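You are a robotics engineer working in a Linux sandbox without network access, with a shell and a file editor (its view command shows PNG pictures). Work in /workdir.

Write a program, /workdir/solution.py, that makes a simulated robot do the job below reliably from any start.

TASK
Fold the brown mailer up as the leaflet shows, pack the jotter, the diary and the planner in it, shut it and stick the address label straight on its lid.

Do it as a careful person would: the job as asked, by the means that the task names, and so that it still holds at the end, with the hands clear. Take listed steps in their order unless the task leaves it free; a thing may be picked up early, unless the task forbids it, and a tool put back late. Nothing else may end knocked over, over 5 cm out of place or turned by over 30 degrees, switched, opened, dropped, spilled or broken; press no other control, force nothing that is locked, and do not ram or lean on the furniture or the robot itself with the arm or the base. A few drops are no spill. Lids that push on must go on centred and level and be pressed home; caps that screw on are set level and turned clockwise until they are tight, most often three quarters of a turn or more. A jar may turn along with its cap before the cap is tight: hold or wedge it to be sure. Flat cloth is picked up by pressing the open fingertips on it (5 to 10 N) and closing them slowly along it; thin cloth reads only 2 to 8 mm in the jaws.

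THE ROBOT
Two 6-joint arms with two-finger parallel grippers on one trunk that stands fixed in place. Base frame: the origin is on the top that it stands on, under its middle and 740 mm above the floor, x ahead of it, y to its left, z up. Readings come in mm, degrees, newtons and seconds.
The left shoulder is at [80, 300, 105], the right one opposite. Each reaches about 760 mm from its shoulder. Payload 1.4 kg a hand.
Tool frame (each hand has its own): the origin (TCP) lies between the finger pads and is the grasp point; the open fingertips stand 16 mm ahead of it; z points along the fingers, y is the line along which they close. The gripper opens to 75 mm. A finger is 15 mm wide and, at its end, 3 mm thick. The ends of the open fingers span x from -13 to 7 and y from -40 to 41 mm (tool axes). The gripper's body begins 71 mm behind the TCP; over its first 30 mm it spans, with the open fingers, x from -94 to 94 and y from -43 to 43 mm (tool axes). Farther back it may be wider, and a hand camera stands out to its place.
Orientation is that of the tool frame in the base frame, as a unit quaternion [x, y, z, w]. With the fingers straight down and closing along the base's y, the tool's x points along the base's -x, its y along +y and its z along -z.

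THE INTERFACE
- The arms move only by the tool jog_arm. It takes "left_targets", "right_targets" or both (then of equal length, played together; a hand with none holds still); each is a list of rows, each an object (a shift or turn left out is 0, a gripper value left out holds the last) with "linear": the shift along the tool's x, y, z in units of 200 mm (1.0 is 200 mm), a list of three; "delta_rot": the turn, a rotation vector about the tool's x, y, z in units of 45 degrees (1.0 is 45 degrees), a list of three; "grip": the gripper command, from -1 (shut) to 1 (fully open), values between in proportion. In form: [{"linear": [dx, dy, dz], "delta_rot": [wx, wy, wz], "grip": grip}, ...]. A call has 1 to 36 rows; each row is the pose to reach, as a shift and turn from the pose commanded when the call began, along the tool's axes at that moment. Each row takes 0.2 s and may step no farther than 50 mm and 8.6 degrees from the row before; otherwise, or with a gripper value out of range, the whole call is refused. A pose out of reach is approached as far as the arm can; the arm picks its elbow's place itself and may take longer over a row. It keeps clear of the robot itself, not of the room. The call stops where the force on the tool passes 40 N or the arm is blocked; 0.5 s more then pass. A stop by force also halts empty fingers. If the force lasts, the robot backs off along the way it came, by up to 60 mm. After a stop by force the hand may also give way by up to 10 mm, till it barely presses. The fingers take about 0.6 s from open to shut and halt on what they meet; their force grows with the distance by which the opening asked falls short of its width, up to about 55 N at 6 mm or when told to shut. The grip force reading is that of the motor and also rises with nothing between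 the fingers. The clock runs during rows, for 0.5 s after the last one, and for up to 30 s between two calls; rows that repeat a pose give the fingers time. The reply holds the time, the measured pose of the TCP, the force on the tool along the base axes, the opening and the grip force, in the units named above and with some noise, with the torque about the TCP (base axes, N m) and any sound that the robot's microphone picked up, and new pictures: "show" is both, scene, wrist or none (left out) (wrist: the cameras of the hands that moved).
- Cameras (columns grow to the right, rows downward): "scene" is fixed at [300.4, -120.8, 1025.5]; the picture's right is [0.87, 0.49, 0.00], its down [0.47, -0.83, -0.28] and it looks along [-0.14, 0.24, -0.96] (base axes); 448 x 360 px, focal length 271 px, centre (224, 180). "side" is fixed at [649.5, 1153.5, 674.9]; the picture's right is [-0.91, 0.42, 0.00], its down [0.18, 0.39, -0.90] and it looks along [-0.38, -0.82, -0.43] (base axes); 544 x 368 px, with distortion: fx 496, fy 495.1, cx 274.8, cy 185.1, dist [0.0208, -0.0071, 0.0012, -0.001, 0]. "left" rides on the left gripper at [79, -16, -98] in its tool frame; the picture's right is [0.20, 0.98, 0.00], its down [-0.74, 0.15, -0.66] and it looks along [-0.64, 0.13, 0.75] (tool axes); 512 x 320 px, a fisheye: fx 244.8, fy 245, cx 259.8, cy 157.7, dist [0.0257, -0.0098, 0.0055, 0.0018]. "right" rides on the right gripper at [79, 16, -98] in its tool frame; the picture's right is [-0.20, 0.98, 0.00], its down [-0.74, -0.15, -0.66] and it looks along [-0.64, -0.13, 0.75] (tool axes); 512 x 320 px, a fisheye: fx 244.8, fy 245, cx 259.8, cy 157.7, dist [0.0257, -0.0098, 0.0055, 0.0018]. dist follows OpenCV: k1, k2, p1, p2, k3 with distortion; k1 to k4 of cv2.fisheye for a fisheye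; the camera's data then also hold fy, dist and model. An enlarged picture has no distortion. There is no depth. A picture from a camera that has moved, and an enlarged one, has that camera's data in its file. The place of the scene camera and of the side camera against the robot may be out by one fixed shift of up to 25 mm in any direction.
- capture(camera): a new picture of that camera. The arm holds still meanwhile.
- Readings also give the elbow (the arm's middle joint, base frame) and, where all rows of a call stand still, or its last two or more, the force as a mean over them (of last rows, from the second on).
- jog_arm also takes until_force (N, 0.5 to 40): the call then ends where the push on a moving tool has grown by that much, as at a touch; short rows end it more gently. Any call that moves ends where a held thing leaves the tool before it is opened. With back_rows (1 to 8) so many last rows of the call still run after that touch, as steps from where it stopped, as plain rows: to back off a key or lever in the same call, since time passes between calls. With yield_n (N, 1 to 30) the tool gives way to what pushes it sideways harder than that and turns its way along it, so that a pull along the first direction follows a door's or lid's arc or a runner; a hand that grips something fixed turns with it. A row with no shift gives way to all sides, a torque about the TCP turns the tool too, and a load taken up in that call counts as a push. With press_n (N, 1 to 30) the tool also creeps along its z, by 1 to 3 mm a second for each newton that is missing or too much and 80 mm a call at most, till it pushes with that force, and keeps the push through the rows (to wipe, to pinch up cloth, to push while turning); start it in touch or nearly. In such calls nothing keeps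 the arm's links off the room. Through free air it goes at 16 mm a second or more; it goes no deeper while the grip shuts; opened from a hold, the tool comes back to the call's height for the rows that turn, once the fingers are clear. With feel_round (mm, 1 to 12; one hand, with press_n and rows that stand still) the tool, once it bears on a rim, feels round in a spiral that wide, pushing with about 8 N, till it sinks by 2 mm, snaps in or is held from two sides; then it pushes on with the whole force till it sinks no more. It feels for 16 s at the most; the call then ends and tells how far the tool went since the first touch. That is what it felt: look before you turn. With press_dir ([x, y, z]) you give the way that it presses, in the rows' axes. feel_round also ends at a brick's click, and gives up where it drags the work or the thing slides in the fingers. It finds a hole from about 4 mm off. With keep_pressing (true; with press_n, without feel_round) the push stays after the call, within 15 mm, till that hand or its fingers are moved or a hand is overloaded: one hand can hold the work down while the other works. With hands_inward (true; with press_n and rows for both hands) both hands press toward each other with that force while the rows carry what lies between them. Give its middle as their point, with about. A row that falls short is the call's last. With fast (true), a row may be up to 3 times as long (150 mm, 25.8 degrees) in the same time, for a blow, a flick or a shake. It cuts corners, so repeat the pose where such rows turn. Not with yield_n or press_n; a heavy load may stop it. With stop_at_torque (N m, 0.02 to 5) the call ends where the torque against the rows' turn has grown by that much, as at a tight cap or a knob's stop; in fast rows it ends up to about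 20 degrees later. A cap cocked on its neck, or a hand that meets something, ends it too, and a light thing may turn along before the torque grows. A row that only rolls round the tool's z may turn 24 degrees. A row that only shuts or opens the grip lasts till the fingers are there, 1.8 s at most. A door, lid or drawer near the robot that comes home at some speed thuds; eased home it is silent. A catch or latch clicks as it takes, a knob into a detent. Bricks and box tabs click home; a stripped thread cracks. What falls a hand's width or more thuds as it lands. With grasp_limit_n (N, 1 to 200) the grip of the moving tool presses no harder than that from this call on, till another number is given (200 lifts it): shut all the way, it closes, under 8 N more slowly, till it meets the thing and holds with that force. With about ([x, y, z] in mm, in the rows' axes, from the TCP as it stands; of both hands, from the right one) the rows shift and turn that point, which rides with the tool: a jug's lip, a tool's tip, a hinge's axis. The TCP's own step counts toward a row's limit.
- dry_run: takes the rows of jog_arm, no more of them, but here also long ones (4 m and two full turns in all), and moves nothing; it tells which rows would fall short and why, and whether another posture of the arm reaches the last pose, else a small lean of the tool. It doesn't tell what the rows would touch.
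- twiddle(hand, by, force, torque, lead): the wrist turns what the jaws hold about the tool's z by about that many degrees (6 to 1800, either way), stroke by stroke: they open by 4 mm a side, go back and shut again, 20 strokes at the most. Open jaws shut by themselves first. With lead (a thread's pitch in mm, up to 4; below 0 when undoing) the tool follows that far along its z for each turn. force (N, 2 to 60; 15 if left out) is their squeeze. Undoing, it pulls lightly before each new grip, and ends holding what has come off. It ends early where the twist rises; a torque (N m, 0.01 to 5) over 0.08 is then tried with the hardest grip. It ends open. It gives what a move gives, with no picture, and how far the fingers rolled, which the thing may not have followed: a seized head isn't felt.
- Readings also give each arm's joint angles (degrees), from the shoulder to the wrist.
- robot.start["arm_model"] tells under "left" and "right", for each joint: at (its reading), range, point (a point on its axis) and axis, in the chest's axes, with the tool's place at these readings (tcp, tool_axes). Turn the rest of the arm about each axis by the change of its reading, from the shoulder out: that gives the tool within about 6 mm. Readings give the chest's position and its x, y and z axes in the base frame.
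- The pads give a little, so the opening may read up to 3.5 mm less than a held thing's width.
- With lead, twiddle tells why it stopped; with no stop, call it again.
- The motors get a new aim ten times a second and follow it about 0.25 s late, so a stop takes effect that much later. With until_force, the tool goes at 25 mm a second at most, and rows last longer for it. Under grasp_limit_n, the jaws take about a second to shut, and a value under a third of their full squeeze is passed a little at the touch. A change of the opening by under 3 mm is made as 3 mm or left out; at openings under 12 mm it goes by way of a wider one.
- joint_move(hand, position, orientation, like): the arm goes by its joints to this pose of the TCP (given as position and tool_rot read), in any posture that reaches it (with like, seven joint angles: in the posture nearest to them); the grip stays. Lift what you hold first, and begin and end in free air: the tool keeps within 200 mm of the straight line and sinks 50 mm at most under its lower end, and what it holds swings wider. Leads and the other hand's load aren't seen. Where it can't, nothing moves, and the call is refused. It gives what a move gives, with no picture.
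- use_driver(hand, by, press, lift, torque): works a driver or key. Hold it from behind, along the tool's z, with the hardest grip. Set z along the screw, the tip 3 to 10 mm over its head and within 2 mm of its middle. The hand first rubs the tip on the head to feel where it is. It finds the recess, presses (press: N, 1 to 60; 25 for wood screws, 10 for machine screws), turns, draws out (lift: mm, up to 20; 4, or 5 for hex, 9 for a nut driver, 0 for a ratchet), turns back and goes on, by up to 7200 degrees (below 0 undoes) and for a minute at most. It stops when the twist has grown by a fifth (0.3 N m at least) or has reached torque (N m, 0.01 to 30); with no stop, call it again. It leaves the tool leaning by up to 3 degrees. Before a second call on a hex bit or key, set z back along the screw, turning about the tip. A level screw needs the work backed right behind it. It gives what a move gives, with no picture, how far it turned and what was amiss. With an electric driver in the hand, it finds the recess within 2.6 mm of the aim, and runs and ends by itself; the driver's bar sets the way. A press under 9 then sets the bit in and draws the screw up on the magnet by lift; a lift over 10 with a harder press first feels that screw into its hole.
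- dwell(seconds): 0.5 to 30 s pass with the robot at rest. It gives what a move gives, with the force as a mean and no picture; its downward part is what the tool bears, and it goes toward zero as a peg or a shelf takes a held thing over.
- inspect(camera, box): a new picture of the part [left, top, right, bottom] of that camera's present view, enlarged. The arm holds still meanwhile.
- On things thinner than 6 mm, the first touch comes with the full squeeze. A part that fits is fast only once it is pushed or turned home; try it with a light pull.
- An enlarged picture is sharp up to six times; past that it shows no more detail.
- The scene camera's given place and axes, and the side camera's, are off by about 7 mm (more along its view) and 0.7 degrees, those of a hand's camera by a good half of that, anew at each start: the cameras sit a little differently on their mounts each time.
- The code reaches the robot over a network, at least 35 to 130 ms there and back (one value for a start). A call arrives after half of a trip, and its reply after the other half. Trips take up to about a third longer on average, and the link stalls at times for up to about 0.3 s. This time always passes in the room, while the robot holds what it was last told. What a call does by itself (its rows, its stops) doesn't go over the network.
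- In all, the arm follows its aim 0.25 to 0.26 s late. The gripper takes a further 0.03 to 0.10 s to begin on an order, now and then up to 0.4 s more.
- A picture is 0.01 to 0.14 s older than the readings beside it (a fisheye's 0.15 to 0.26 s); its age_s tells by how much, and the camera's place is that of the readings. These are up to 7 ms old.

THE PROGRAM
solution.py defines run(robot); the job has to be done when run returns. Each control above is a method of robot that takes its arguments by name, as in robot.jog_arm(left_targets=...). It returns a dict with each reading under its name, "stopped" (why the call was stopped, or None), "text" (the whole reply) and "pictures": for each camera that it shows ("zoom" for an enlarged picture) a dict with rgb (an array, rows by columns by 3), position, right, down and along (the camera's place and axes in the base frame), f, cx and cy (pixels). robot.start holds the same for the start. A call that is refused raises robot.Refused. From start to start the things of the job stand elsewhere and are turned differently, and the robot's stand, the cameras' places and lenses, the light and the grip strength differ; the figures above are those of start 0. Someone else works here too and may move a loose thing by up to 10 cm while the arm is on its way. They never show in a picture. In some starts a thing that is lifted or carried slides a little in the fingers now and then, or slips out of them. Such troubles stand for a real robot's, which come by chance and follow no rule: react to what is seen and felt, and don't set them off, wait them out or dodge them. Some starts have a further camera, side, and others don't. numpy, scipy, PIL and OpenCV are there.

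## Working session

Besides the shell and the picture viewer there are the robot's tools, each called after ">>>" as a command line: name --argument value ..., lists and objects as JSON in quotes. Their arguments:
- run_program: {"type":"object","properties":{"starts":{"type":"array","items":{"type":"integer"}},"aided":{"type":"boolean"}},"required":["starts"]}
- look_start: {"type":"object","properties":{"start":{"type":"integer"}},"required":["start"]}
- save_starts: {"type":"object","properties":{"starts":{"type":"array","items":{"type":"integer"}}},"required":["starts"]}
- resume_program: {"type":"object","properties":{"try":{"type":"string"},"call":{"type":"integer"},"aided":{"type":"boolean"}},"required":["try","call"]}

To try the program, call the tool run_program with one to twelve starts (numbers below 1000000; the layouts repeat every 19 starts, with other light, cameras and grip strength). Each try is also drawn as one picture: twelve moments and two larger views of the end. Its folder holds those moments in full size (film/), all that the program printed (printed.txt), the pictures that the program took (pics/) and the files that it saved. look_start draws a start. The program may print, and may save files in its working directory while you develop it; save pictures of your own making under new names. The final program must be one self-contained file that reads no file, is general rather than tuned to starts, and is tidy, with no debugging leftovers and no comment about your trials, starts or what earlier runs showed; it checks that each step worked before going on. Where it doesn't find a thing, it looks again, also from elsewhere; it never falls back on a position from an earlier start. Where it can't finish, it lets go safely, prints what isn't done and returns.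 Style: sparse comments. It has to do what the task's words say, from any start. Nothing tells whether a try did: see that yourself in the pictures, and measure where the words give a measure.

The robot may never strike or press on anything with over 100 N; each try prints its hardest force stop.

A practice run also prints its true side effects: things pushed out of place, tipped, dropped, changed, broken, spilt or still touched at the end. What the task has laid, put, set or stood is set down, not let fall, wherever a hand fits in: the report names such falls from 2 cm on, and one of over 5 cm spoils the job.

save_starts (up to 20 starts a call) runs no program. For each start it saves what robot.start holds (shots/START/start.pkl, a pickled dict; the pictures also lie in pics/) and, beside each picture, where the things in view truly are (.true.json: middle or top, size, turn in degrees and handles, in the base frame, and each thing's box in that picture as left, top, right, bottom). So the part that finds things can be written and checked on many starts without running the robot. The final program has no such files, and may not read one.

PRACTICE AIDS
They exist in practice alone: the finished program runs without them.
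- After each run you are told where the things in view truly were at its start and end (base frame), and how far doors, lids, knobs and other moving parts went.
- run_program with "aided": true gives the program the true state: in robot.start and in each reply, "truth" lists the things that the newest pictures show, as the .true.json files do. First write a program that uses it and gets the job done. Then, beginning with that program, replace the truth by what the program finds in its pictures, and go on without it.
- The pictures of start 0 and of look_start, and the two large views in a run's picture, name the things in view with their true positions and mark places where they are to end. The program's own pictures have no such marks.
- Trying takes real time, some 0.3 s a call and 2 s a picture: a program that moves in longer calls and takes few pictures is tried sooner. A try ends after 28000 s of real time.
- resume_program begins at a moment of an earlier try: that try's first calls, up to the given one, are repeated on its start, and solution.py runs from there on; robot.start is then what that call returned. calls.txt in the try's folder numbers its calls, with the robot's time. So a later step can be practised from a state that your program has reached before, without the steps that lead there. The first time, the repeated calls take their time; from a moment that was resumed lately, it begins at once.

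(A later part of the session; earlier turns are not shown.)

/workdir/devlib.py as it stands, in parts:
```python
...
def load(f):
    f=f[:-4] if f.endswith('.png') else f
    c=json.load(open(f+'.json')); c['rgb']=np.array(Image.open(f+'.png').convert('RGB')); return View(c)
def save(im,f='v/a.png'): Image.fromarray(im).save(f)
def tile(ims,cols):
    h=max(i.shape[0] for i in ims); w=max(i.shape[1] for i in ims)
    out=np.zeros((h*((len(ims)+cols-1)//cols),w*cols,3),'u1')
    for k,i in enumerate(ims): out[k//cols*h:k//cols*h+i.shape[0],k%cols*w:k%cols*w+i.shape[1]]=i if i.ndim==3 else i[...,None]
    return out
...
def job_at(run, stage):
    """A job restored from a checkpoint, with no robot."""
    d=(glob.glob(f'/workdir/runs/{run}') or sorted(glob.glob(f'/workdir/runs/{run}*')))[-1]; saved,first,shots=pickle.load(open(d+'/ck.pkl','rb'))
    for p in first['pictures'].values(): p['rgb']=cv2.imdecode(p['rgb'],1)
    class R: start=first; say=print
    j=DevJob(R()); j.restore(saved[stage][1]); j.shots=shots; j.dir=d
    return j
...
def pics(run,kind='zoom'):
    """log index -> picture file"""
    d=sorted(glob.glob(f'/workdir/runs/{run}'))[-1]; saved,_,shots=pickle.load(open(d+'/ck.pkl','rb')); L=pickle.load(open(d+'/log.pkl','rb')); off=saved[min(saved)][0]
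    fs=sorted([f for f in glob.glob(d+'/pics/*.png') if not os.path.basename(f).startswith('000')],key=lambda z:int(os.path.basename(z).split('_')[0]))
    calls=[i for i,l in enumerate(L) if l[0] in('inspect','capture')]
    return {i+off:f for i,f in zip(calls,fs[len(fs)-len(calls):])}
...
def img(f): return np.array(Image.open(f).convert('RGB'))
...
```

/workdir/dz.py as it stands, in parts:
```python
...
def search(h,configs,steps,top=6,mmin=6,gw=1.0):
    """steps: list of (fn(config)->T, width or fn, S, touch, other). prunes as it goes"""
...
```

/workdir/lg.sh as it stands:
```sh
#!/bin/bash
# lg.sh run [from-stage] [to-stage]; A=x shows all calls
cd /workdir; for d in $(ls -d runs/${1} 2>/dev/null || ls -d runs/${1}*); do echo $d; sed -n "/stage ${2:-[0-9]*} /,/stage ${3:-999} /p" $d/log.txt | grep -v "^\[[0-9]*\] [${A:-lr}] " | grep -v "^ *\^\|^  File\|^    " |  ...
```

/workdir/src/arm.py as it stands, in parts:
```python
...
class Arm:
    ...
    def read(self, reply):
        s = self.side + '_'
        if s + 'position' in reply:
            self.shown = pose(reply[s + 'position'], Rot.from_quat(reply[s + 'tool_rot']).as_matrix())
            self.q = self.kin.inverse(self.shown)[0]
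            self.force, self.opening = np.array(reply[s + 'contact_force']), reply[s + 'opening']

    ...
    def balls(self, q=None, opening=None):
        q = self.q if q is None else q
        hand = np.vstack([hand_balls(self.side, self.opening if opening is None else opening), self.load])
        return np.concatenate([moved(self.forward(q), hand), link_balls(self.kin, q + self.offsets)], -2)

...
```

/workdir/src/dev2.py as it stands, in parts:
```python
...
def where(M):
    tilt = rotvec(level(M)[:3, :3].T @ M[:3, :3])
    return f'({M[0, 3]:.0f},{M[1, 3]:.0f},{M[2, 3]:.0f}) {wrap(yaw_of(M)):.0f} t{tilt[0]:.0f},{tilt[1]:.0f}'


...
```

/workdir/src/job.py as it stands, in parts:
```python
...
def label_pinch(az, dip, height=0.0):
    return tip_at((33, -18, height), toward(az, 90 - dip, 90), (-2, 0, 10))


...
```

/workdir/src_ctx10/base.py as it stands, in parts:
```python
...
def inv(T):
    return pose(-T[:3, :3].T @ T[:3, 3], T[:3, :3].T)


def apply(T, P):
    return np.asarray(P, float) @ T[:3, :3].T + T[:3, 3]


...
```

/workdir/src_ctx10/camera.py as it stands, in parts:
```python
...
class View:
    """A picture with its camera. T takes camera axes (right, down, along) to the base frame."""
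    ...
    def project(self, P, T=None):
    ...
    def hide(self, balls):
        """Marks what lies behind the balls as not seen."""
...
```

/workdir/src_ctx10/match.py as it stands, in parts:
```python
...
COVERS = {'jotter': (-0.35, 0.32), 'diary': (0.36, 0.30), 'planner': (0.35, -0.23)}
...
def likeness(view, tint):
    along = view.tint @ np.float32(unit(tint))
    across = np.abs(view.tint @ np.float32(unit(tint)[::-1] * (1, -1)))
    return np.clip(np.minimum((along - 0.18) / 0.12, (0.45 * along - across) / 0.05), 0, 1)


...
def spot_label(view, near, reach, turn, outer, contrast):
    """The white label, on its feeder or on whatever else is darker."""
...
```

View /workdir/v/a.png

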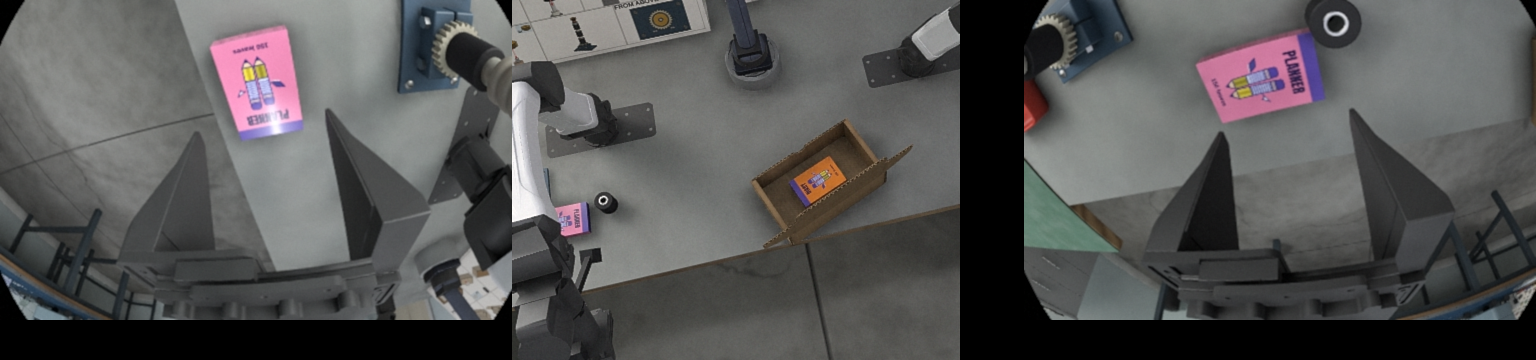

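```bash
cd /workdir && A=x W=200 N=30 ./lg.sh 079_start11 20 21 | tail -22; cat > t_x.py <<'E'
from devlib import *
P=pics('079_start11')
import re
txt=open('runs/079_start11/log.txt').read()
n=int(re.search(r'\[(\d+)\] # packed diary',txt).group(1))
j=job_at('079_start11',20)
ks=[k for k in P if n<=k<n+8]; print(ks)
out=[]
for k in ks[:3]:
    f=P[k]; c=json.load(open(f[:-4]+'.json')); c['rgb']=img(f); v=View(c,j.eyes.grey['right' if 'right' in f else 'scene'])
    cover=likeness(v,COVERS['diary'])*np.clip((v.tint[...,0]-0.24)/0.08,0,1)
    out+=[c['rgb'],(cover*255).astype('u1')]
    if k==ks[0]:
        print(v.tint[60:200:20,200:340:20,0].round(2)*100); print(v.tint[60:200:20,200:340:20,1].round(2)*100)
save(tile(out,4))
E
python3 t_x.py
```

```text
[305] r 853.5 [343, -326, 19] e [-1, 0, 0] 0 F [-3, 0, -1] o 52.9 
[306] r 861.5 [214, 8, 105] e [-60, -67, 1] 24 F [-2, -5, -2] o 52.9 
[307] r 863.9 [275, 77, 105] e [2, 2, 1] 1 F [-1, -1, 0] o 52.9 
[308] r 864.8 [273, 75, 102] e [0, -1, -2] 0 F [1, 4, 0] o 52.9 
[309] r 865.8 [274, 76, 104] e [0, 0, 0] 0 F [0, 0, -2] o 52.9 
[310] in place 25.36 23.97 1.6
[311] r 868.6 [275, 76, 40] e [1, 0, 1] 1 F [0, 1, 0] o 52.9 
[312] r 869.5 [275, 75, 39] e [2, -1, 0] 1 F [-1, -2, 0] o 60.0 
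[313] r 871.1 [274, 76, 106] e [1, 0, 2] 1 F [-1, -6, -3] o 60.0 
[314] packed diary 0.28 False
[315] r 878.5 [498, -270, 190] e [-2, 0, 0] 1 F [2, 0, 2] o 60.0 
[316] look (276,79,0) -159 f=89 b=89 l=-8 t+=86 i+=93 | m8 err (-1,0,-0) -0 
[317] r 879.9 [498, -270, 190] e [-2, 0, 0] 1 F [1, 0, 0] o 75.0 
[318] r 887.4 [277, 76, 99] e [3, 1, 0] 1 F [-4, -6, -3] o 75.0 
[319] r 888.4 [274, 75, 97] e [0, -1, -2] 0 F [2, 4, 2] o 75.0 
[320] sight diary 0.31 False False
[321] find diary 0.51 (-10,23,0) -99
[322] r 893.7 [310, 56, 81] e [-1, 1, 2] 1 F [-3, -4, -1] o 75.0 
[323] r 894.7 [312, 54, 78] e [1, 0, -1] 0 F [0, 2, 0] o 75.0 
[324] sight diary 0.54 False False
[325] find diary 0.41 (-83,44,0) -159
[326] r 900.0 [498, -271, 191] e [-2, -1, 1] 1 F [1, 0, 0] o 75.0 
[314, 316, 320, 321]
[[20. 31. 51. 61. 61. 41. 20.]
 [19. 20. 43. 10. 62. 61. 30.]
 [23. 18. 32. 15. 34. 61. 22.]
 [21. 17. 46. 57. 55. 56. 16.]
 [22. 22. 18. 18. 24. 21. 18.]
 [18. 33. 32. 35. 30. 37. 30.]
 [ 6. 32. 39. 34. 38. 27. 31.]]
[[ 18.  11.  43.  73.  83.  63.  31.]
 [ 21.  19.  23. -22.  38. 113.  34.]
 [ 34.  19.  10.  86.  79.  96.  25.]
 [ 32.  18.  24.  50.  56.  64.  12.]
 [ 27.  24.  21.  21.  24.  26.  19.]
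 [ 18.  44.  25.  50.  44.  44.  57.]
 [ -1.  36.  46.  51.  49.  50.  50.]]
```

View /workdir/v/a.png

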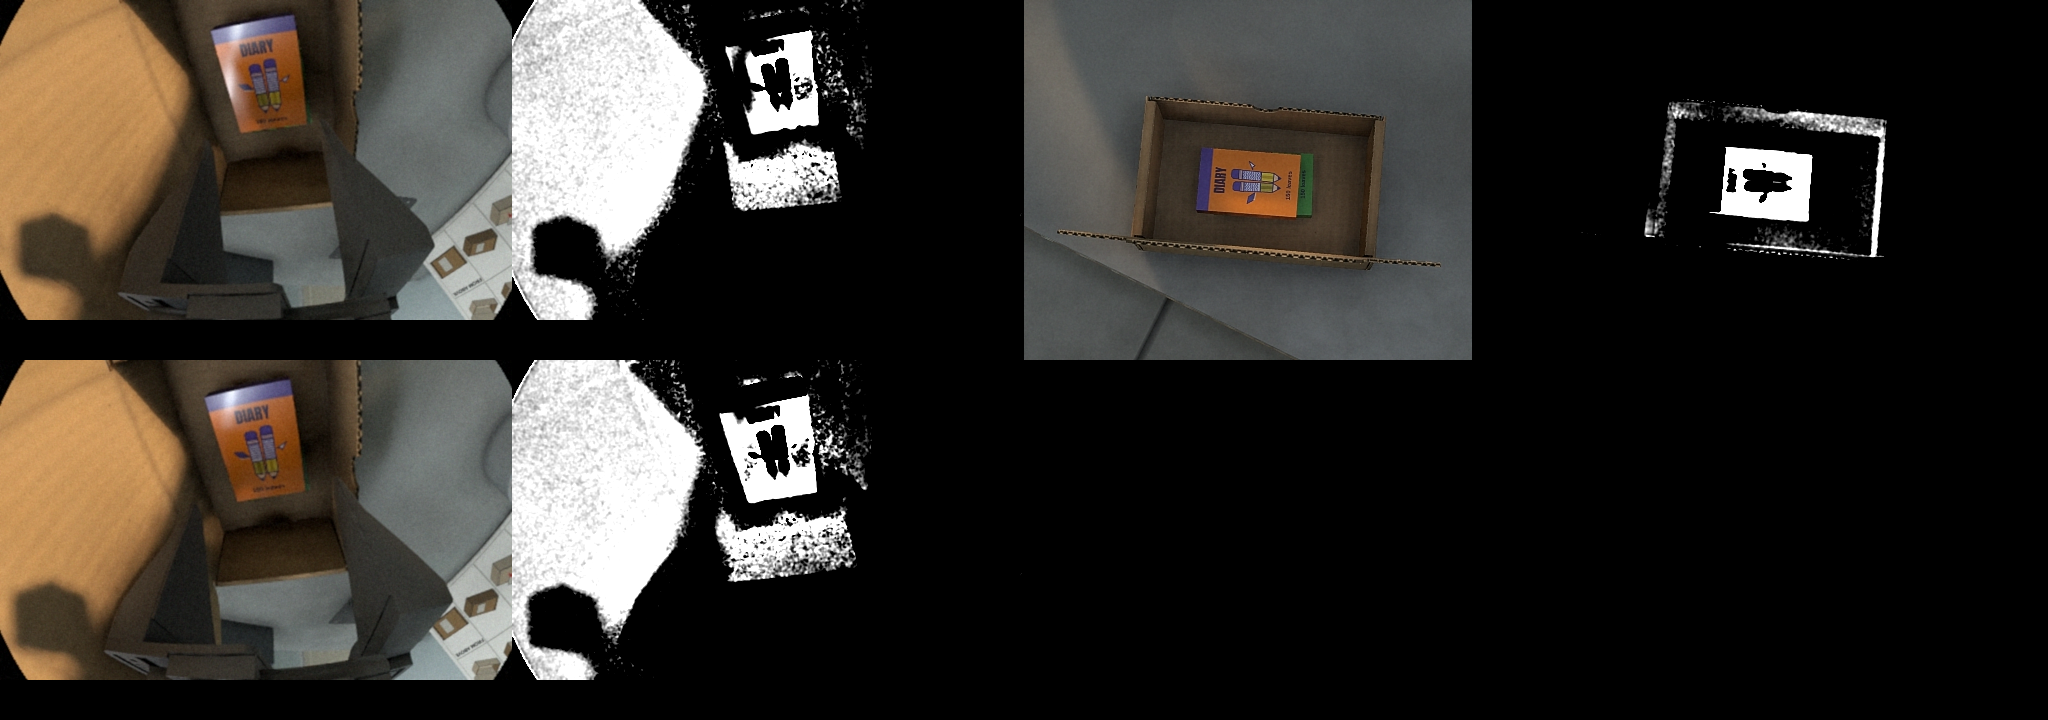

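```bash
cd /workdir && cat > t_x.py <<'E'
from devlib import *
import re
for r in ('079_start14','079_start2','079_start13','079_start9'):
    L=pickle.load(open(f'runs/{r}/log.pkl','rb')); txt=open(f'runs/{r}/log.txt').read()
    a=int(re.search(r'\[(\d+)\] #### stage 28',txt).group(1)); b=int(re.search(r'\[(\d+)\] #### stage 30',txt).group(1))
    j=job_at(r,29); print(r, 'pinch',j.pinch, 'label',where(j.label),'gauge',where(j.gauge)); print(*[l[:90] for l in txt.split('\n') if '# label' in l or 'held label' in l or 'stuck' in l],sep='\n')
    last=None
    for i in list(range(a,b+4))+[len(L)-1]:
        T={t['name']:t for t in L[i][2].get('truth',[])}
        if 'address label' in T:
            t=T['address label']; m=T.get('brown mailer'); j.left.read(L[i][2]); s=(t['centre'],t['yaw'],t.get('tilt'))
            if s!=last:
                Lh=j.left.T@inv(label_pinch(*j.pinch))
                print('  ',i,t['centre'],t['yaw'],t.get('tilt'),'box',m and m['yaw'],'hand says',where(inv(j.gauge)@Lh), 'o',j.left.opening)
            last=s
E
python3 t_x.py
```

```text
079_start14 pinch (80, 22) label (190,463,75) 28 t0,0 gauge (1,4,0) 0 t0,0
[421] # label 0.8874626 (-2,0,0) -0 t0,0
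[432] # label close 0.6526022 (12,2,0) 2 t0,0
[444] # held label 0.6343565 (-5,-2,-0) 10 t-0,0
[507] # stuck 0.60555077 (7,8,0) -10 t0,0
   427 [192.0, 459.0, 75.0] 118.0 0 box 151.0 hand says (208,468,144) 28 t-0,-1 o 0.0
   437 [192.0, 459.0, 78.0] 118.0 0 box 151.0 hand says (191,460,78) 27 t1,1 o 0.0
   438 [192.0, 457.0, 87.0] 120.0 25 box 151.0 hand says (191,460,94) 27 t0,-0 o 0.0
   439 [209.0, 465.0, 136.0] 120.0 27 box 151.0 hand says (208,468,144) 28 t-0,-1 o 0.0
   441 [235.0, 107.0, 101.0] -19.0 33 box 151.0 hand says (237,105,109) -113 t-7,1 o 0.0
   442 [222.0, 93.0, 102.0] -25.0 32 box 151.0 hand says (224,90,110) -118 t-6,1 o 0.0
   445 [225.0, 84.0, 97.0] -35.0 32 box 151.0 hand says (228,81,105) -128 t-6,1 o 0.0
   446 [225.0, 83.0, 95.0] -35.0 32 box 151.0 hand says (228,81,103) -128 t-6,1 o 0.0
   447 [228.0, 80.0, 74.0] -38.0 4 box 151.0 hand says (228,80,73) -128 t-6,1 o 0.0
   449 [228.0, 80.0, 74.0] -38.0 3 box 151.0 hand says (228,80,73) -128 t-6,1 o 0.0
   450 [228.0, 80.0, 73.0] -38.0 11 box 151.0 hand says (228,81,73) -128 t-6,1 o 0.0
   451 [228.0, 80.0, 72.0] -38.0 11 box 151.0 hand says (228,81,73) -128 t-6,1 o 0.0
   452 [228.0, 81.0, 73.0] -39.0 5 box 151.0 hand says (228,81,76) -128 t-6,1 o 12.2
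   453 [227.0, 81.0, 67.0] -39.0 5 box 151.0 hand says (204,99,76) -128 t-6,1 o 12.2
   455 [227.0, 81.0, 66.0] -39.0 2 box 151.0 hand says (204,99,114) -128 t-6,1 o 12.2
079_start2 pinch (85, 10) label (225,474,75) 9 t0,0 gauge (-7,9,0) 0 t0,0
[447] # label 0.8566804 (-2,-1,0) -1 t0,0
[456] # label close 0.5281458 (7,6,0) 6 t0,0
[467] # held label 0.6431594 (-9,-2,0) 5 t0,0
[531] # stuck 0.5921712 (4,7,0) -4 t0,0
   453 [236.0, 465.0, 75.0] 100.0 0 box 148.0 hand says (255,466,143) 9 t0,0 o 0.0
   460 [236.0, 465.0, 77.0] 100.0 0 box 148.0 hand says (236,465,76) 8 t0,1 o 0.0
   461 [237.0, 464.0, 86.0] 100.0 16 box 148.0 hand says (237,465,92) 8 t0,-0 o 0.0
   462 [255.0, 465.0, 136.0] 100.0 17 box 148.0 hand says (255,466,143) 9 t0,0 o 0.0
   464 [238.0, 102.0, 101.0] -27.0 33 box 148.0 hand says (238,95,107) -120 t-18,2 o 0.0
   465 [235.0, 99.0, 101.0] -29.0 32 box 148.0 hand says (235,91,107) -121 t-18,2 o 0.0
   468 [238.0, 85.0, 96.0] -34.0 32 box 148.0 hand says (239,79,102) -126 t-18,2 o 0.0
   469 [237.0, 83.0, 92.0] -34.0 33 box 148.0 hand says (237,77,98) -126 t-18,2 o 0.0
   470 [237.0, 83.0, 94.0] -34.0 33 box 148.0 hand says (237,77,100) -126 t-18,1 o 0.0
   471 [241.0, 83.0, 72.0] -36.0 5 box 148.0 hand says (238,79,71) -126 t-18,1 o 0.0
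   475 [241.0, 82.0, 72.0] -36.0 4 box 148.0 hand says (238,79,69) -126 t-18,0 o 0.0
   476 [241.0, 82.0, 71.0] -36.0 4 box 148.0 hand says (238,79,69) -126 t-18,0 o 0.0
   477 [240.0, 83.0, 72.0] -36.0 2 box 148.0 hand says (238,79,74) -126 t-17,1 o 12.0
   478 [239.0, 83.0, 69.0] -36.0 2 box 148.0 hand says (213,93,74) -127 t-18,1 o 12.0
   480 [239.0, 83.0, 67.0] -36.0 2 box 148.0 hand says (214,95,113) -126 t-18,1 o 12.0
   531 [239.0, 83.0, 66.0] -36.0 2 box 148.0 hand says (277,139,91) -64 t-77,21 o 0.0
079_start13 pinch (85, 10) label (212,481,75) 15 t0,0 gauge (3,-2,0) 1 t0,0
[415] # label 0.92966557 (2,-1,0) -1 t0,0
[425] # label close 0.58658457 (4,7,0) 6 t0,0
[435] # held label 0.67210007 (-7,0,0) 4 t0,-0
[499] # stuck 0.54848385 (4,9,0) -4 t0,0
   421 [215.0, 479.0, 75.0] 105.0 0 box 149.0 hand says (237,483,145) 14 t0,0 o 0.0
   428 [215.0, 479.0, 77.0] 105.0 0 box 149.0 hand says (218,479,79) 14 t1,1 o 0.0
   429 [215.0, 478.0, 86.0] 105.0 16 box 149.0 hand says (218,479,94) 14 t0,0 o 0.0
   430 [233.0, 482.0, 137.0] 105.0 16 box 149.0 hand says (237,483,145) 14 t0,0 o 0.0
   432 [241.0, 117.0, 100.0] -23.0 33 box 149.0 hand says (238,112,105) -115 t-18,2 o 0.0
   433 [228.0, 102.0, 100.0] -29.0 33 box 149.0 hand says (226,97,106) -121 t-18,2 o 0.0
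   436 [229.0, 92.0, 95.0] -33.0 32 box 149.0 hand says (227,88,101) -125 t-18,2 o 0.0
   437 [229.0, 90.0, 93.0] -33.0 33 box 149.0 hand says (226,85,98) -125 t-18,2 o 0.0
   438 [229.0, 89.0, 94.0] -33.0 33 box 149.0 hand says (227,85,100) -125 t-18,1 o 0.0
   439 [233.0, 87.0, 72.0] -35.0 3 box 149.0 hand says (228,86,69) -125 t-18,2 o 0.0
   442 [233.0, 87.0, 71.0] -35.0 6 box 149.0 hand says (228,86,69) -125 t-18,1 o 0.0
   444 [233.0, 87.0, 71.0] -35.0 5 box 149.0 hand says (228,86,73) -125 t-17,2 o 12.2
   445 [232.0, 87.0, 68.0] -35.0 5 box 149.0 hand says (204,102,73) -125 t-18,2 o 12.2
   447 [232.0, 87.0, 66.0] -35.0 2 box 149.0 hand says (204,104,112) -125 t-18,2 o 12.2
079_start9 pinch (85, 10) label (257,513,75) -5 t0,0 gauge (8,2,0) 1 t0,0
[414] # label 0.8794093 (2,-1,0) -1 t0,0
[423] # label close 0.63408184 (8,0,0) 6 t0,0
[434] # held label 0.7158494 (1,-2,0) 1 t-0,0
[497] # stuck 0.60509014 (-3,5,0) 1 t0,0
   420 [253.0, 509.0, 75.0] 85.0 0 box 151.0 hand says (275,506,144) -6 t-0,0 o 0.0
   426 [253.0, 509.0, 77.0] 84.0 0 box 151.0 hand says (255,507,74) -5 t-0,0 o 0.3
   427 [251.0, 508.0, 91.0] 85.0 16 box 151.0 hand says (254,507,95) -5 t-0,0 o 0.0
   428 [272.0, 507.0, 141.0] 85.0 16 box 151.0 hand says (275,506,144) -6 t-0,0 o 0.0
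   430 [232.0, 103.0, 104.0] -26.0 32 box 151.0 hand says (233,103,108) -118 t-17,2 o 0.0
   431 [226.0, 100.0, 102.0] -28.0 33 box 151.0 hand says (227,99,105) -120 t-18,2 o 0.0
   433 [226.0, 100.0, 103.0] -28.0 33 box 151.0 hand says (228,100,106) -120 t-18,2 o 0.0
   435 [235.0, 95.0, 98.0] -29.0 32 box 151.0 hand says (236,95,101) -121 t-18,1 o 0.0
   436 [239.0, 96.0, 74.0] -31.0 11 box 151.0 hand says (237,97,71) -121 t-18,2 o 0.0
   439 [238.0, 96.0, 74.0] -31.0 16 box 151.0 hand says (236,97,71) -121 t-18,2 o 0.0
   441 [237.0, 99.0, 74.0] -28.0 2 box 151.0 hand says (237,97,73) -121 t-18,2 o 12.3
   442 [235.0, 99.0, 67.0] -28.0 2 box 151.0 hand says (213,112,73) -121 t-18,2 o 12.0
   444 [235.0, 98.0, 66.0] -28.0 2 box 151.0 hand says (212,112,113) -121 t-18,2 o 12.0
   497 [235.0, 99.0, 66.0] -28.0 2 box 151.0 hand says (270,150,94) -66 t-78,20 o 0.0
```

```bash
cd /workdir && cat > t_x.py <<'E'
from devlib import *
import re
ims=[]
for r in sorted(os.path.basename(d) for d in glob.glob('runs/079*')):
    L=pickle.load(open(f'runs/{r}/log.pkl','rb')); txt=open(f'runs/{r}/log.txt').read()
    m=re.search(r'\[(\d+)\] # held label',txt)
    if not m: continue
    n=int(m.group(1)); j=job_at(r,29); P=pics(r); f=P[n]
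    c=json.load(open(f[:-4]+'.json')); c['rgb']=img(f)
    for a in j.arms: a.read(L[n-1][2])
    v=View(c,j.eyes.grey['scene']); v.T=j.eyes.scene_fix@v.given
    v.hide(np.vstack([j.eyes.fixed] + [arm.balls() + (0, 0, 0, 8) for arm in j.arms]))
    t=[t for t in L[n][2]['truth'] if t['name']=='address label'][0]
    out=[]
    for dip in (j.pinch[1],0,-4,-8):
        near=j.left.T@inv(label_pinch(j.pinch[0],dip))
        T=spot_label(v,near,14,12,[],0.25)
        out.append(where(inv(near)@T)[:-5]+' s%.2f'%spot_label.score)
        if dip==-4:
            im=(v.rgb*(0.6+0.4*v.clear[...,None])).astype('u1')
            for Q,col in((near,(0,255,255)),(T,(255,0,0))):
                cv2.polylines(im,[np.round(v.project(apply(Q,[(-40,-29,0),(40,-29,0),(40,29,0),(-40,29,0)]))*16).astype('i4')],True,col,1,cv2.LINE_AA,4)
            ims.append(im)
            d=apply(inv(near)@j.gauge,t['centre'])
    print(r,j.pinch,out,'true in near',d,t['tilt'])
save(tile(ims,4))
E
python3 t_x.py
```

```text
Traceback (most recent call last):
  File "/workdir/t_x.py", line 18, in <module>
    out.append(where(inv(near)@T)[:-5]+' s%.2f'%spot_label.score)
                     ~~~~~~~~~^~
ValueError: matmul: Input operand 1 does not have enough dimensions (has 0, gufunc core with signature (n?,k),(k,m?)->(n?,m?) requires 1)
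```

```bash
cd /workdir && sed -i 's/T=spot_label(v,near,14,12,\[\],0.25)/T=spot_label(v,near,14,12,[],-5)/' t_x.py && python3 t_x.py
```

```text
Traceback (most recent call last):
  File "/workdir/t_x.py", line 18, in <module>
    out.append(where(inv(near)@T)[:-5]+' s%.2f'%spot_label.score)
                     ~~~~~~~~~^~
ValueError: matmul: Input operand 1 does not have enough dimensions (has 0, gufunc core with signature (n?,k),(k,m?)->(n?,m?) requires 1)
```

```bash
cd /workdir && sed -i "s/out.append(where(inv(near)@T)\[:-5\]+/out.append(('None' if T is None else where(inv(near)@T)[:-5])+/; s/for Q,col in((near,(0,255,255)),(T,(255,0,0)))/for Q,col in((near,(0,255,255)),(near if T is None else T,(255,0,0)))/" t_x.py && python3 t_x.py
```

```text
079_start13 (85, 10) ['None s-9.00', 'None s-9.00', 'None s-9.00', 'None s-9.00'] true in near [ -99.  -346.4 -129.6] 33
079_start14 (80, 22) ['None s-9.00', 'None s-9.00', 'None s-9.00', 'None s-9.00'] true in near [-152.4 -286.  -190.7] 32
079_start15 (85, 10) ['None s-9.00', 'None s-9.00', 'None s-9.00', 'None s-9.00'] true in near [ -26.5 -525.7 -168.8] 33
079_start16 (85, 10) ['None s-9.00', 'None s-9.00', 'None s-9.00', 'None s-9.00'] true in near [ -37.  -346.4 -127. ] 32
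079_start17 (85, 10) ['None s-9.00', 'None s-9.00', 'None s-9.00', 'None s-9.00'] true in near [ -35.1 -389.1 -137.6] 33
079_start2 (85, 10) ['None s-9.00', 'None s-9.00', 'None s-9.00', 'None s-9.00'] true in near [ -73.3 -339.4 -124.9] 32
079_start5 (85, 10) ['None s-9.00', 'None s-9.00', 'None s-9.00', 'None s-9.00'] true in near [-120.1 -374.8 -136.1] 33
079_start9 (85, 10) ['(1,-2,0) 1  s0.72', '(1,-1,0) 0 t s0.74', '(1,-0,0) 1  s0.74', '(2,0,0) 2 s0.69'] true in near [ 1.2 -0.7 -0.3] 33
```

```bash
cd /workdir && sed -i "s/for a in j.arms: a.read(L\[n-1\]\[2\])/[a.read(l[2]) for l in L[n-30:n] for a in j.arms]/" t_x.py && python3 t_x.py
```

```text
079_start13 (85, 10) ['(-7,0,0) 4  s0.67', '(-6,1,-0) 2 s0.69', '(-6,2,0) 2  s0.69', '(-6,2,0) 2  s0.64'] true in near [-5.4  2.  -1.7] 33
079_start14 (80, 22) ['(-5,-2,-0) 10  s0.63', '(-4,-1,0) 2  s0.70', '(-4,-1,0) 4 t s0.68', '(-6,0,0) 7  s0.59'] true in near [-0.7  0.3 -2.9] 32
079_start15 (85, 10) ['(1,-1,0) 0 t s0.61', '(1,-0,0) 1 s0.64', '(1,1,0) 2  s0.63', '(1,1,0) 2  s0.61'] true in near [ 1.4  0.8 -1.9] 33
079_start16 (85, 10) ['(-4,-6,0) 3  s0.60', '(-4,-4,0) 1 t s0.64', '(-3,-3,0) 2  s0.63', '(-3,-2,0) 3  s0.57'] true in near [-0.  -1.7 -3.7] 32
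079_start17 (85, 10) ['(-4,-3,0) 2  s0.71', '(-3,-3,0) 1  s0.71', '(-3,-2,0) 1 s0.69', '(-3,-2,0) 1  s0.67'] true in near [-3.  -3.5 -0.3] 33
079_start2 (85, 10) ['(-9,-2,0) 5 s0.64', '(-9,-1,0) 3  s0.67', '(-8,0,0) 3  s0.66', '(-8,0,0) 3  s0.60'] true in near [-6.4 -0.7 -3.4] 32
079_start5 (85, 10) ['(-1,-2,0) 1  s0.69', '(-1,-0,-0) 0  s0.71', '(0,0,0) 1 t s0.71', '(0,1,0) 2 t s0.66'] true in near [-0.   0.2 -1.5] 33
079_start9 (85, 10) ['(1,-2,0) 1  s0.72', '(1,-1,0) 0 t s0.74', '(1,-0,0) 1  s0.74', '(2,0,0) 2 s0.69'] true in near [ 1.2 -0.7 -0.3] 33
```

View /workdir/v/a.png

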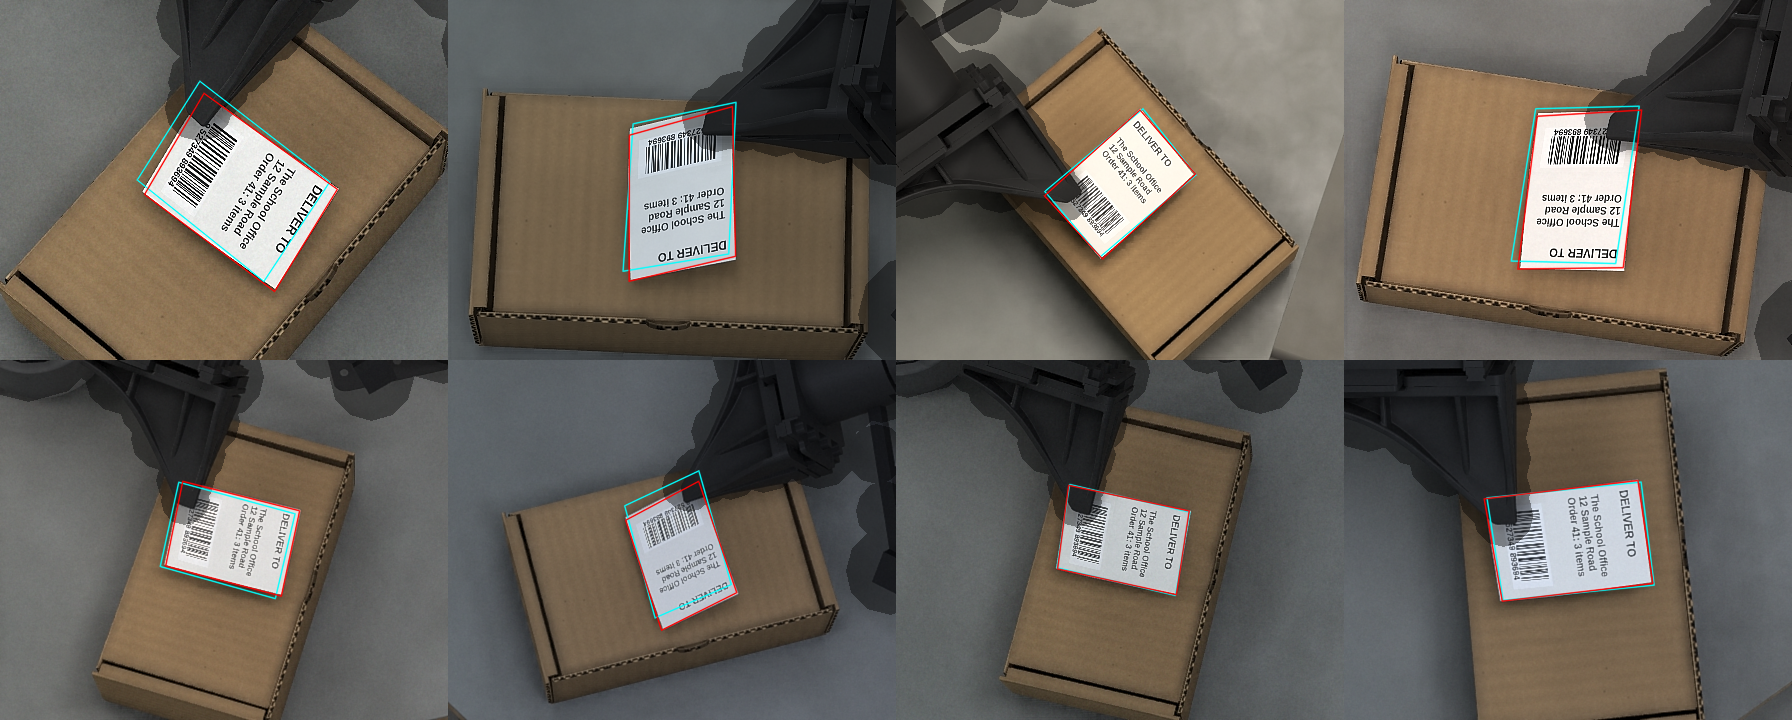

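```bash
cd /workdir && ls runs/079_start5; cat > t_x.py <<'E'
import pickle
L=pickle.load(open('runs/079_start5/log.pkl','rb'))
for l in L[::-1]:
    if l[2].get('truth'):
        for t in l[2]['truth']: print({k:v for k,v in t.items() if k not in ('box','boxes','pivot','axis')})
        break
E
python3 t_x.py | cut -c1-330; cat runs/079_start5/printed.txt | head -30 | cut -c1-400
```

```text
calls.txt
ck.pkl
film
film.png
log.pkl
log.txt
pics
printed.txt
solution.py
{'name': 'brown mailer', 'centre': [222.0, 101.0, 2.0], 'size': [196.0, 118.0, 3.0], 'yaw': 149.0, 'tilt': 0, 'foot_top_z': [0.0, 3.0]}
{'name': 'jotter', 'centre': [221.0, 105.0, 11.0], 'size': [54.0, 85.0, 16.0], 'yaw': 60.0, 'tilt': 0, 'foot_top_z': [3.0, 19.0]}
{'name': 'brown mailer inside', 'top': [220.0, 97.0, 3.0], 'size': [152.0, 91.0], 'yaw': 149.0}
{'name': 'diary', 'centre': [220.0, 105.0, 26.0], 'size': [54.0, 85.0, 16.0], 'yaw': 59.0, 'tilt': 0, 'foot_top_z': [19.0, 34.0]}
{'name': 'planner', 'centre': [220.0, 106.0, 42.0], 'size': [54.0, 85.0, 16.0], 'yaw': 60.0, 'tilt': 0, 'foot_top_z': [34.0, 50.0]}
{'name': 'address label', 'centre': [228.0, 94.0, 66.0], 'size': [58.0, 80.0, 0.0], 'yaw': -33.0, 'tilt': 2, 'foot_top_z': [64.0, 68.0]}
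{'name': 'spare roller', 'centre': [258.0, -300.0, 17.0], 'size': [32.0, 32.0, 34.0], 'yaw': 90.0, 'tilt': 0, 'foot_top_z': [0.0, 34.0]}
{'name': 'spindle nut', 'centre': [198.0, -450.0, 191.0], 'size': [28.0, 28.0, 14.0], 'yaw': 90.0, 'tilt': 0, 'foot_top_z': [184.0, 198.0]}
{'name': 'bronze bush', 'centre': [198.0, -450.0, 178.0], 'size': [19.0, 19.0, 12.0], 'yaw': 90.0, 'tilt': 0, 'foot_top_z': [172.0, 184.0]}
{'name': 'steel collar', 'centre': [198.0, -450.0, 167.0], 'size': [26.0, 25.0, 10.0], 'yaw': 90.0, 'tilt': 0, 'foot_top_z': [162.0, 172.0]}
{'name': 'rubber roller', 'centre': [198.0, -450.0, 145.0], 'size': [32.0, 32.0, 34.0], 'yaw': 90.0, 'tilt': 0, 'foot_top_z': [128.0, 162.0]}
{'name': 'nylon spacer', 'centre': [198.0, -450.0, 122.0], 'size': [20.0, 20.0, 12.0], 'yaw': 90.0, 'tilt': 0, 'foot_top_z': [116.0, 128.0]}
{'name': 'worn roller', 'centre': [198.0, -450.0, 99.0], 'size': [32.0, 32.0, 34.0], 'yaw': 90.0, 'tilt': 0, 'foot_top_z': [82.0, 116.0]}
{'name': 'nylon spacer', 'centre': [198.0, -450.0, 76.0], 'size': [20.0, 20.0, 12.0], 'yaw': 90.0, 'tilt': 0, 'foot_top_z': [70.0, 82.0]}
{'name': 'label feeder', 'centre': [136.0, 495.0, 38.0], 'size': [120.0, 118.0, 75.0], 'yaw': 111.0, 'tilt': 0, 'foot_top_z': [0.0, 75.0]}
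{'name': 'rubber roller', 'centre': [198.0, -450.0, 53.0], 'size': [32.0, 32.0, 34.0], 'yaw': 90.0, 'tilt': 0, 'foot_top_z': [36.0, 70.0]}
```

```bash
cd /workdir && cat > t_x.py <<'E'
import pickle,glob,re
for d in sorted(glob.glob('runs/07[5-9]*')):
    txt=open(d+'/log.txt').read(); L=pickle.load(open(d+'/log.pkl','rb')); saved=pickle.load(open(d+'/ck.pkl','rb'))[0]; off=saved[min(saved)][0]
    out=[]
    for st in (11,17):
        if st not in saved: continue
        a=saved[st][0]-off; b=saved[st+1][0]-off if st+1 in saved else len(L)-1
        tries=sum(1 for l in L[a:b+1] if l[1].get('grasp_limit_n') in (12,17,20))
        heard=[(i-a,l[2]['heard']) for i,l in enumerate(L) if a<i<=b and l[2].get('heard')]
        tag='left' if st==11 else 'right'; ang={}
        for l in L[b-3:b+25]:
            for t in l[2].get('truth',[]):
                if 'now' in t and (tag in t['name']) and 'wing' not in t['name']: ang[''.join(w[0] for w in t['name'].split()[3:])]=round(t['now'])
        out.append(f'{tries} {heard} {ang}')
    other=[(i+off,l[2]['heard']) for i,l in enumerate(L) if l[2].get('heard') and 'click' not in l[2]['heard']]
    print(d[5:],' | '.join(out),other)
E
python3 t_x.py | tr -d "'" | cut -c1-250
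```

```text
075_start0 1 [(9, click, click)] {wt: 82, iw: 97, ow: 90, fe: 90, be: 90} | 1 [(7, click, click)] {wt: 84, iw: 95, ow: 90, fe: 90, be: 90} []
075_start1  []
075_start12 1 [(10, click, click)] {wt: 84, iw: 95, ow: 90, fe: 90, be: 90} | 1 [(9, click, click)] {wt: 82, iw: 97, ow: 90, fe: 90, be: 90} []
075_start4  []
075_start7 1 [(9, click, click)] {wt: 81, iw: 99, ow: 90, fe: 90, be: 90} | 1 [(8, click, click)] {wt: 81, iw: 98, ow: 90, fe: 90, be: 90} []
075_start8 1 [(10, click, click)] {wt: 82, iw: 97, ow: 90, fe: 90, be: 90} | 2 [(13, click, click)] {wt: 80, iw: 99, ow: 90, fe: 90, be: 90} []
076_start7  []
077_start7  []
078_start15  []
078_start2  []
078_start4  []
079_start10 1 [(6, click, click)] {wt: 81, iw: 99, ow: 90, fe: 90, be: 90} | 1 [(8, click, click)] {wt: 82, iw: 98, ow: 90, fe: 90, be: 90} []
079_start11 1 [(10, click, click)] {wt: 82, iw: 98, ow: 90, fe: 90, be: 90} | 1 [(8, click, click)] {wt: 86, iw: 93, ow: 90, fe: 90, be: 90} [(366, thud)]
079_start13 1 [(10, click, click)] {wt: 81, iw: 99, ow: 90, fe: 90, be: 90} | 1 [(8, click, click)] {wt: 82, iw: 97, ow: 90, fe: 90, be: 90} []
079_start14 3 [(19, click, click)] {wt: 81, iw: 99, ow: 90, fe: 90, be: 90} | 1 [(8, click, click)] {wt: 82, iw: 97, ow: 90, fe: 90, be: 90} []
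079_start15 1 [(9, click, click)] {wt: 79, iw: 100, ow: 90, fe: 90, be: 90} | 1 [(7, click, click)] {wt: 81, iw: 98, ow: 90, fe: 90, be: 90} []
079_start16 1 [(9, click, click)] {wt: 82, iw: 97, ow: 90, fe: 90, be: 90} | 1 [(8, click, click)] {wt: 82, iw: 98, fe: 90, ow: 90, be: 90} []
079_start17 1 [(10, click, click)] {wt: 82, iw: 97, ow: 90, fe: 90, be: 90} | 1 [(8, click, click)] {wt: 84, iw: 96, ow: 90, fe: 90, be: 90} []
079_start2 1 [(10, click, click)] {wt: 80, iw: 99, ow: 90, fe: 90, be: 90} | 1 [(8, click, click)] {wt: 82, iw: 97, ow: 90, fe: 90, be: 90} []
079_start3 0 [] {iw: 109, wt: 71, ow: 90, fe: 90, be: 90} []
079_start5 1 [(10, click, click)] {wt: 82, iw: 98, ow: 90, fe: 90, be: 90} | 2 [(10, click, click)] {wt: 79, iw: 100, ow: 90, fe: 90, be: 90} []
079_start6 1 [(6, click, click)] {wt: 80, iw: 99, ow: 90, fe: 90, be: 90} | 1 [(8, click, click)] {fe: 90, iw: 99, ow: 90, wt: 81, be: 90} []
079_start9 1 [(9, click, click)] {wt: 81, iw: 98, ow: 90, fe: 90, be: 90} | 1 [(8, click, click)] {fe: 90, wt: 81, be: 90, ow: 90, iw: 99} []
```

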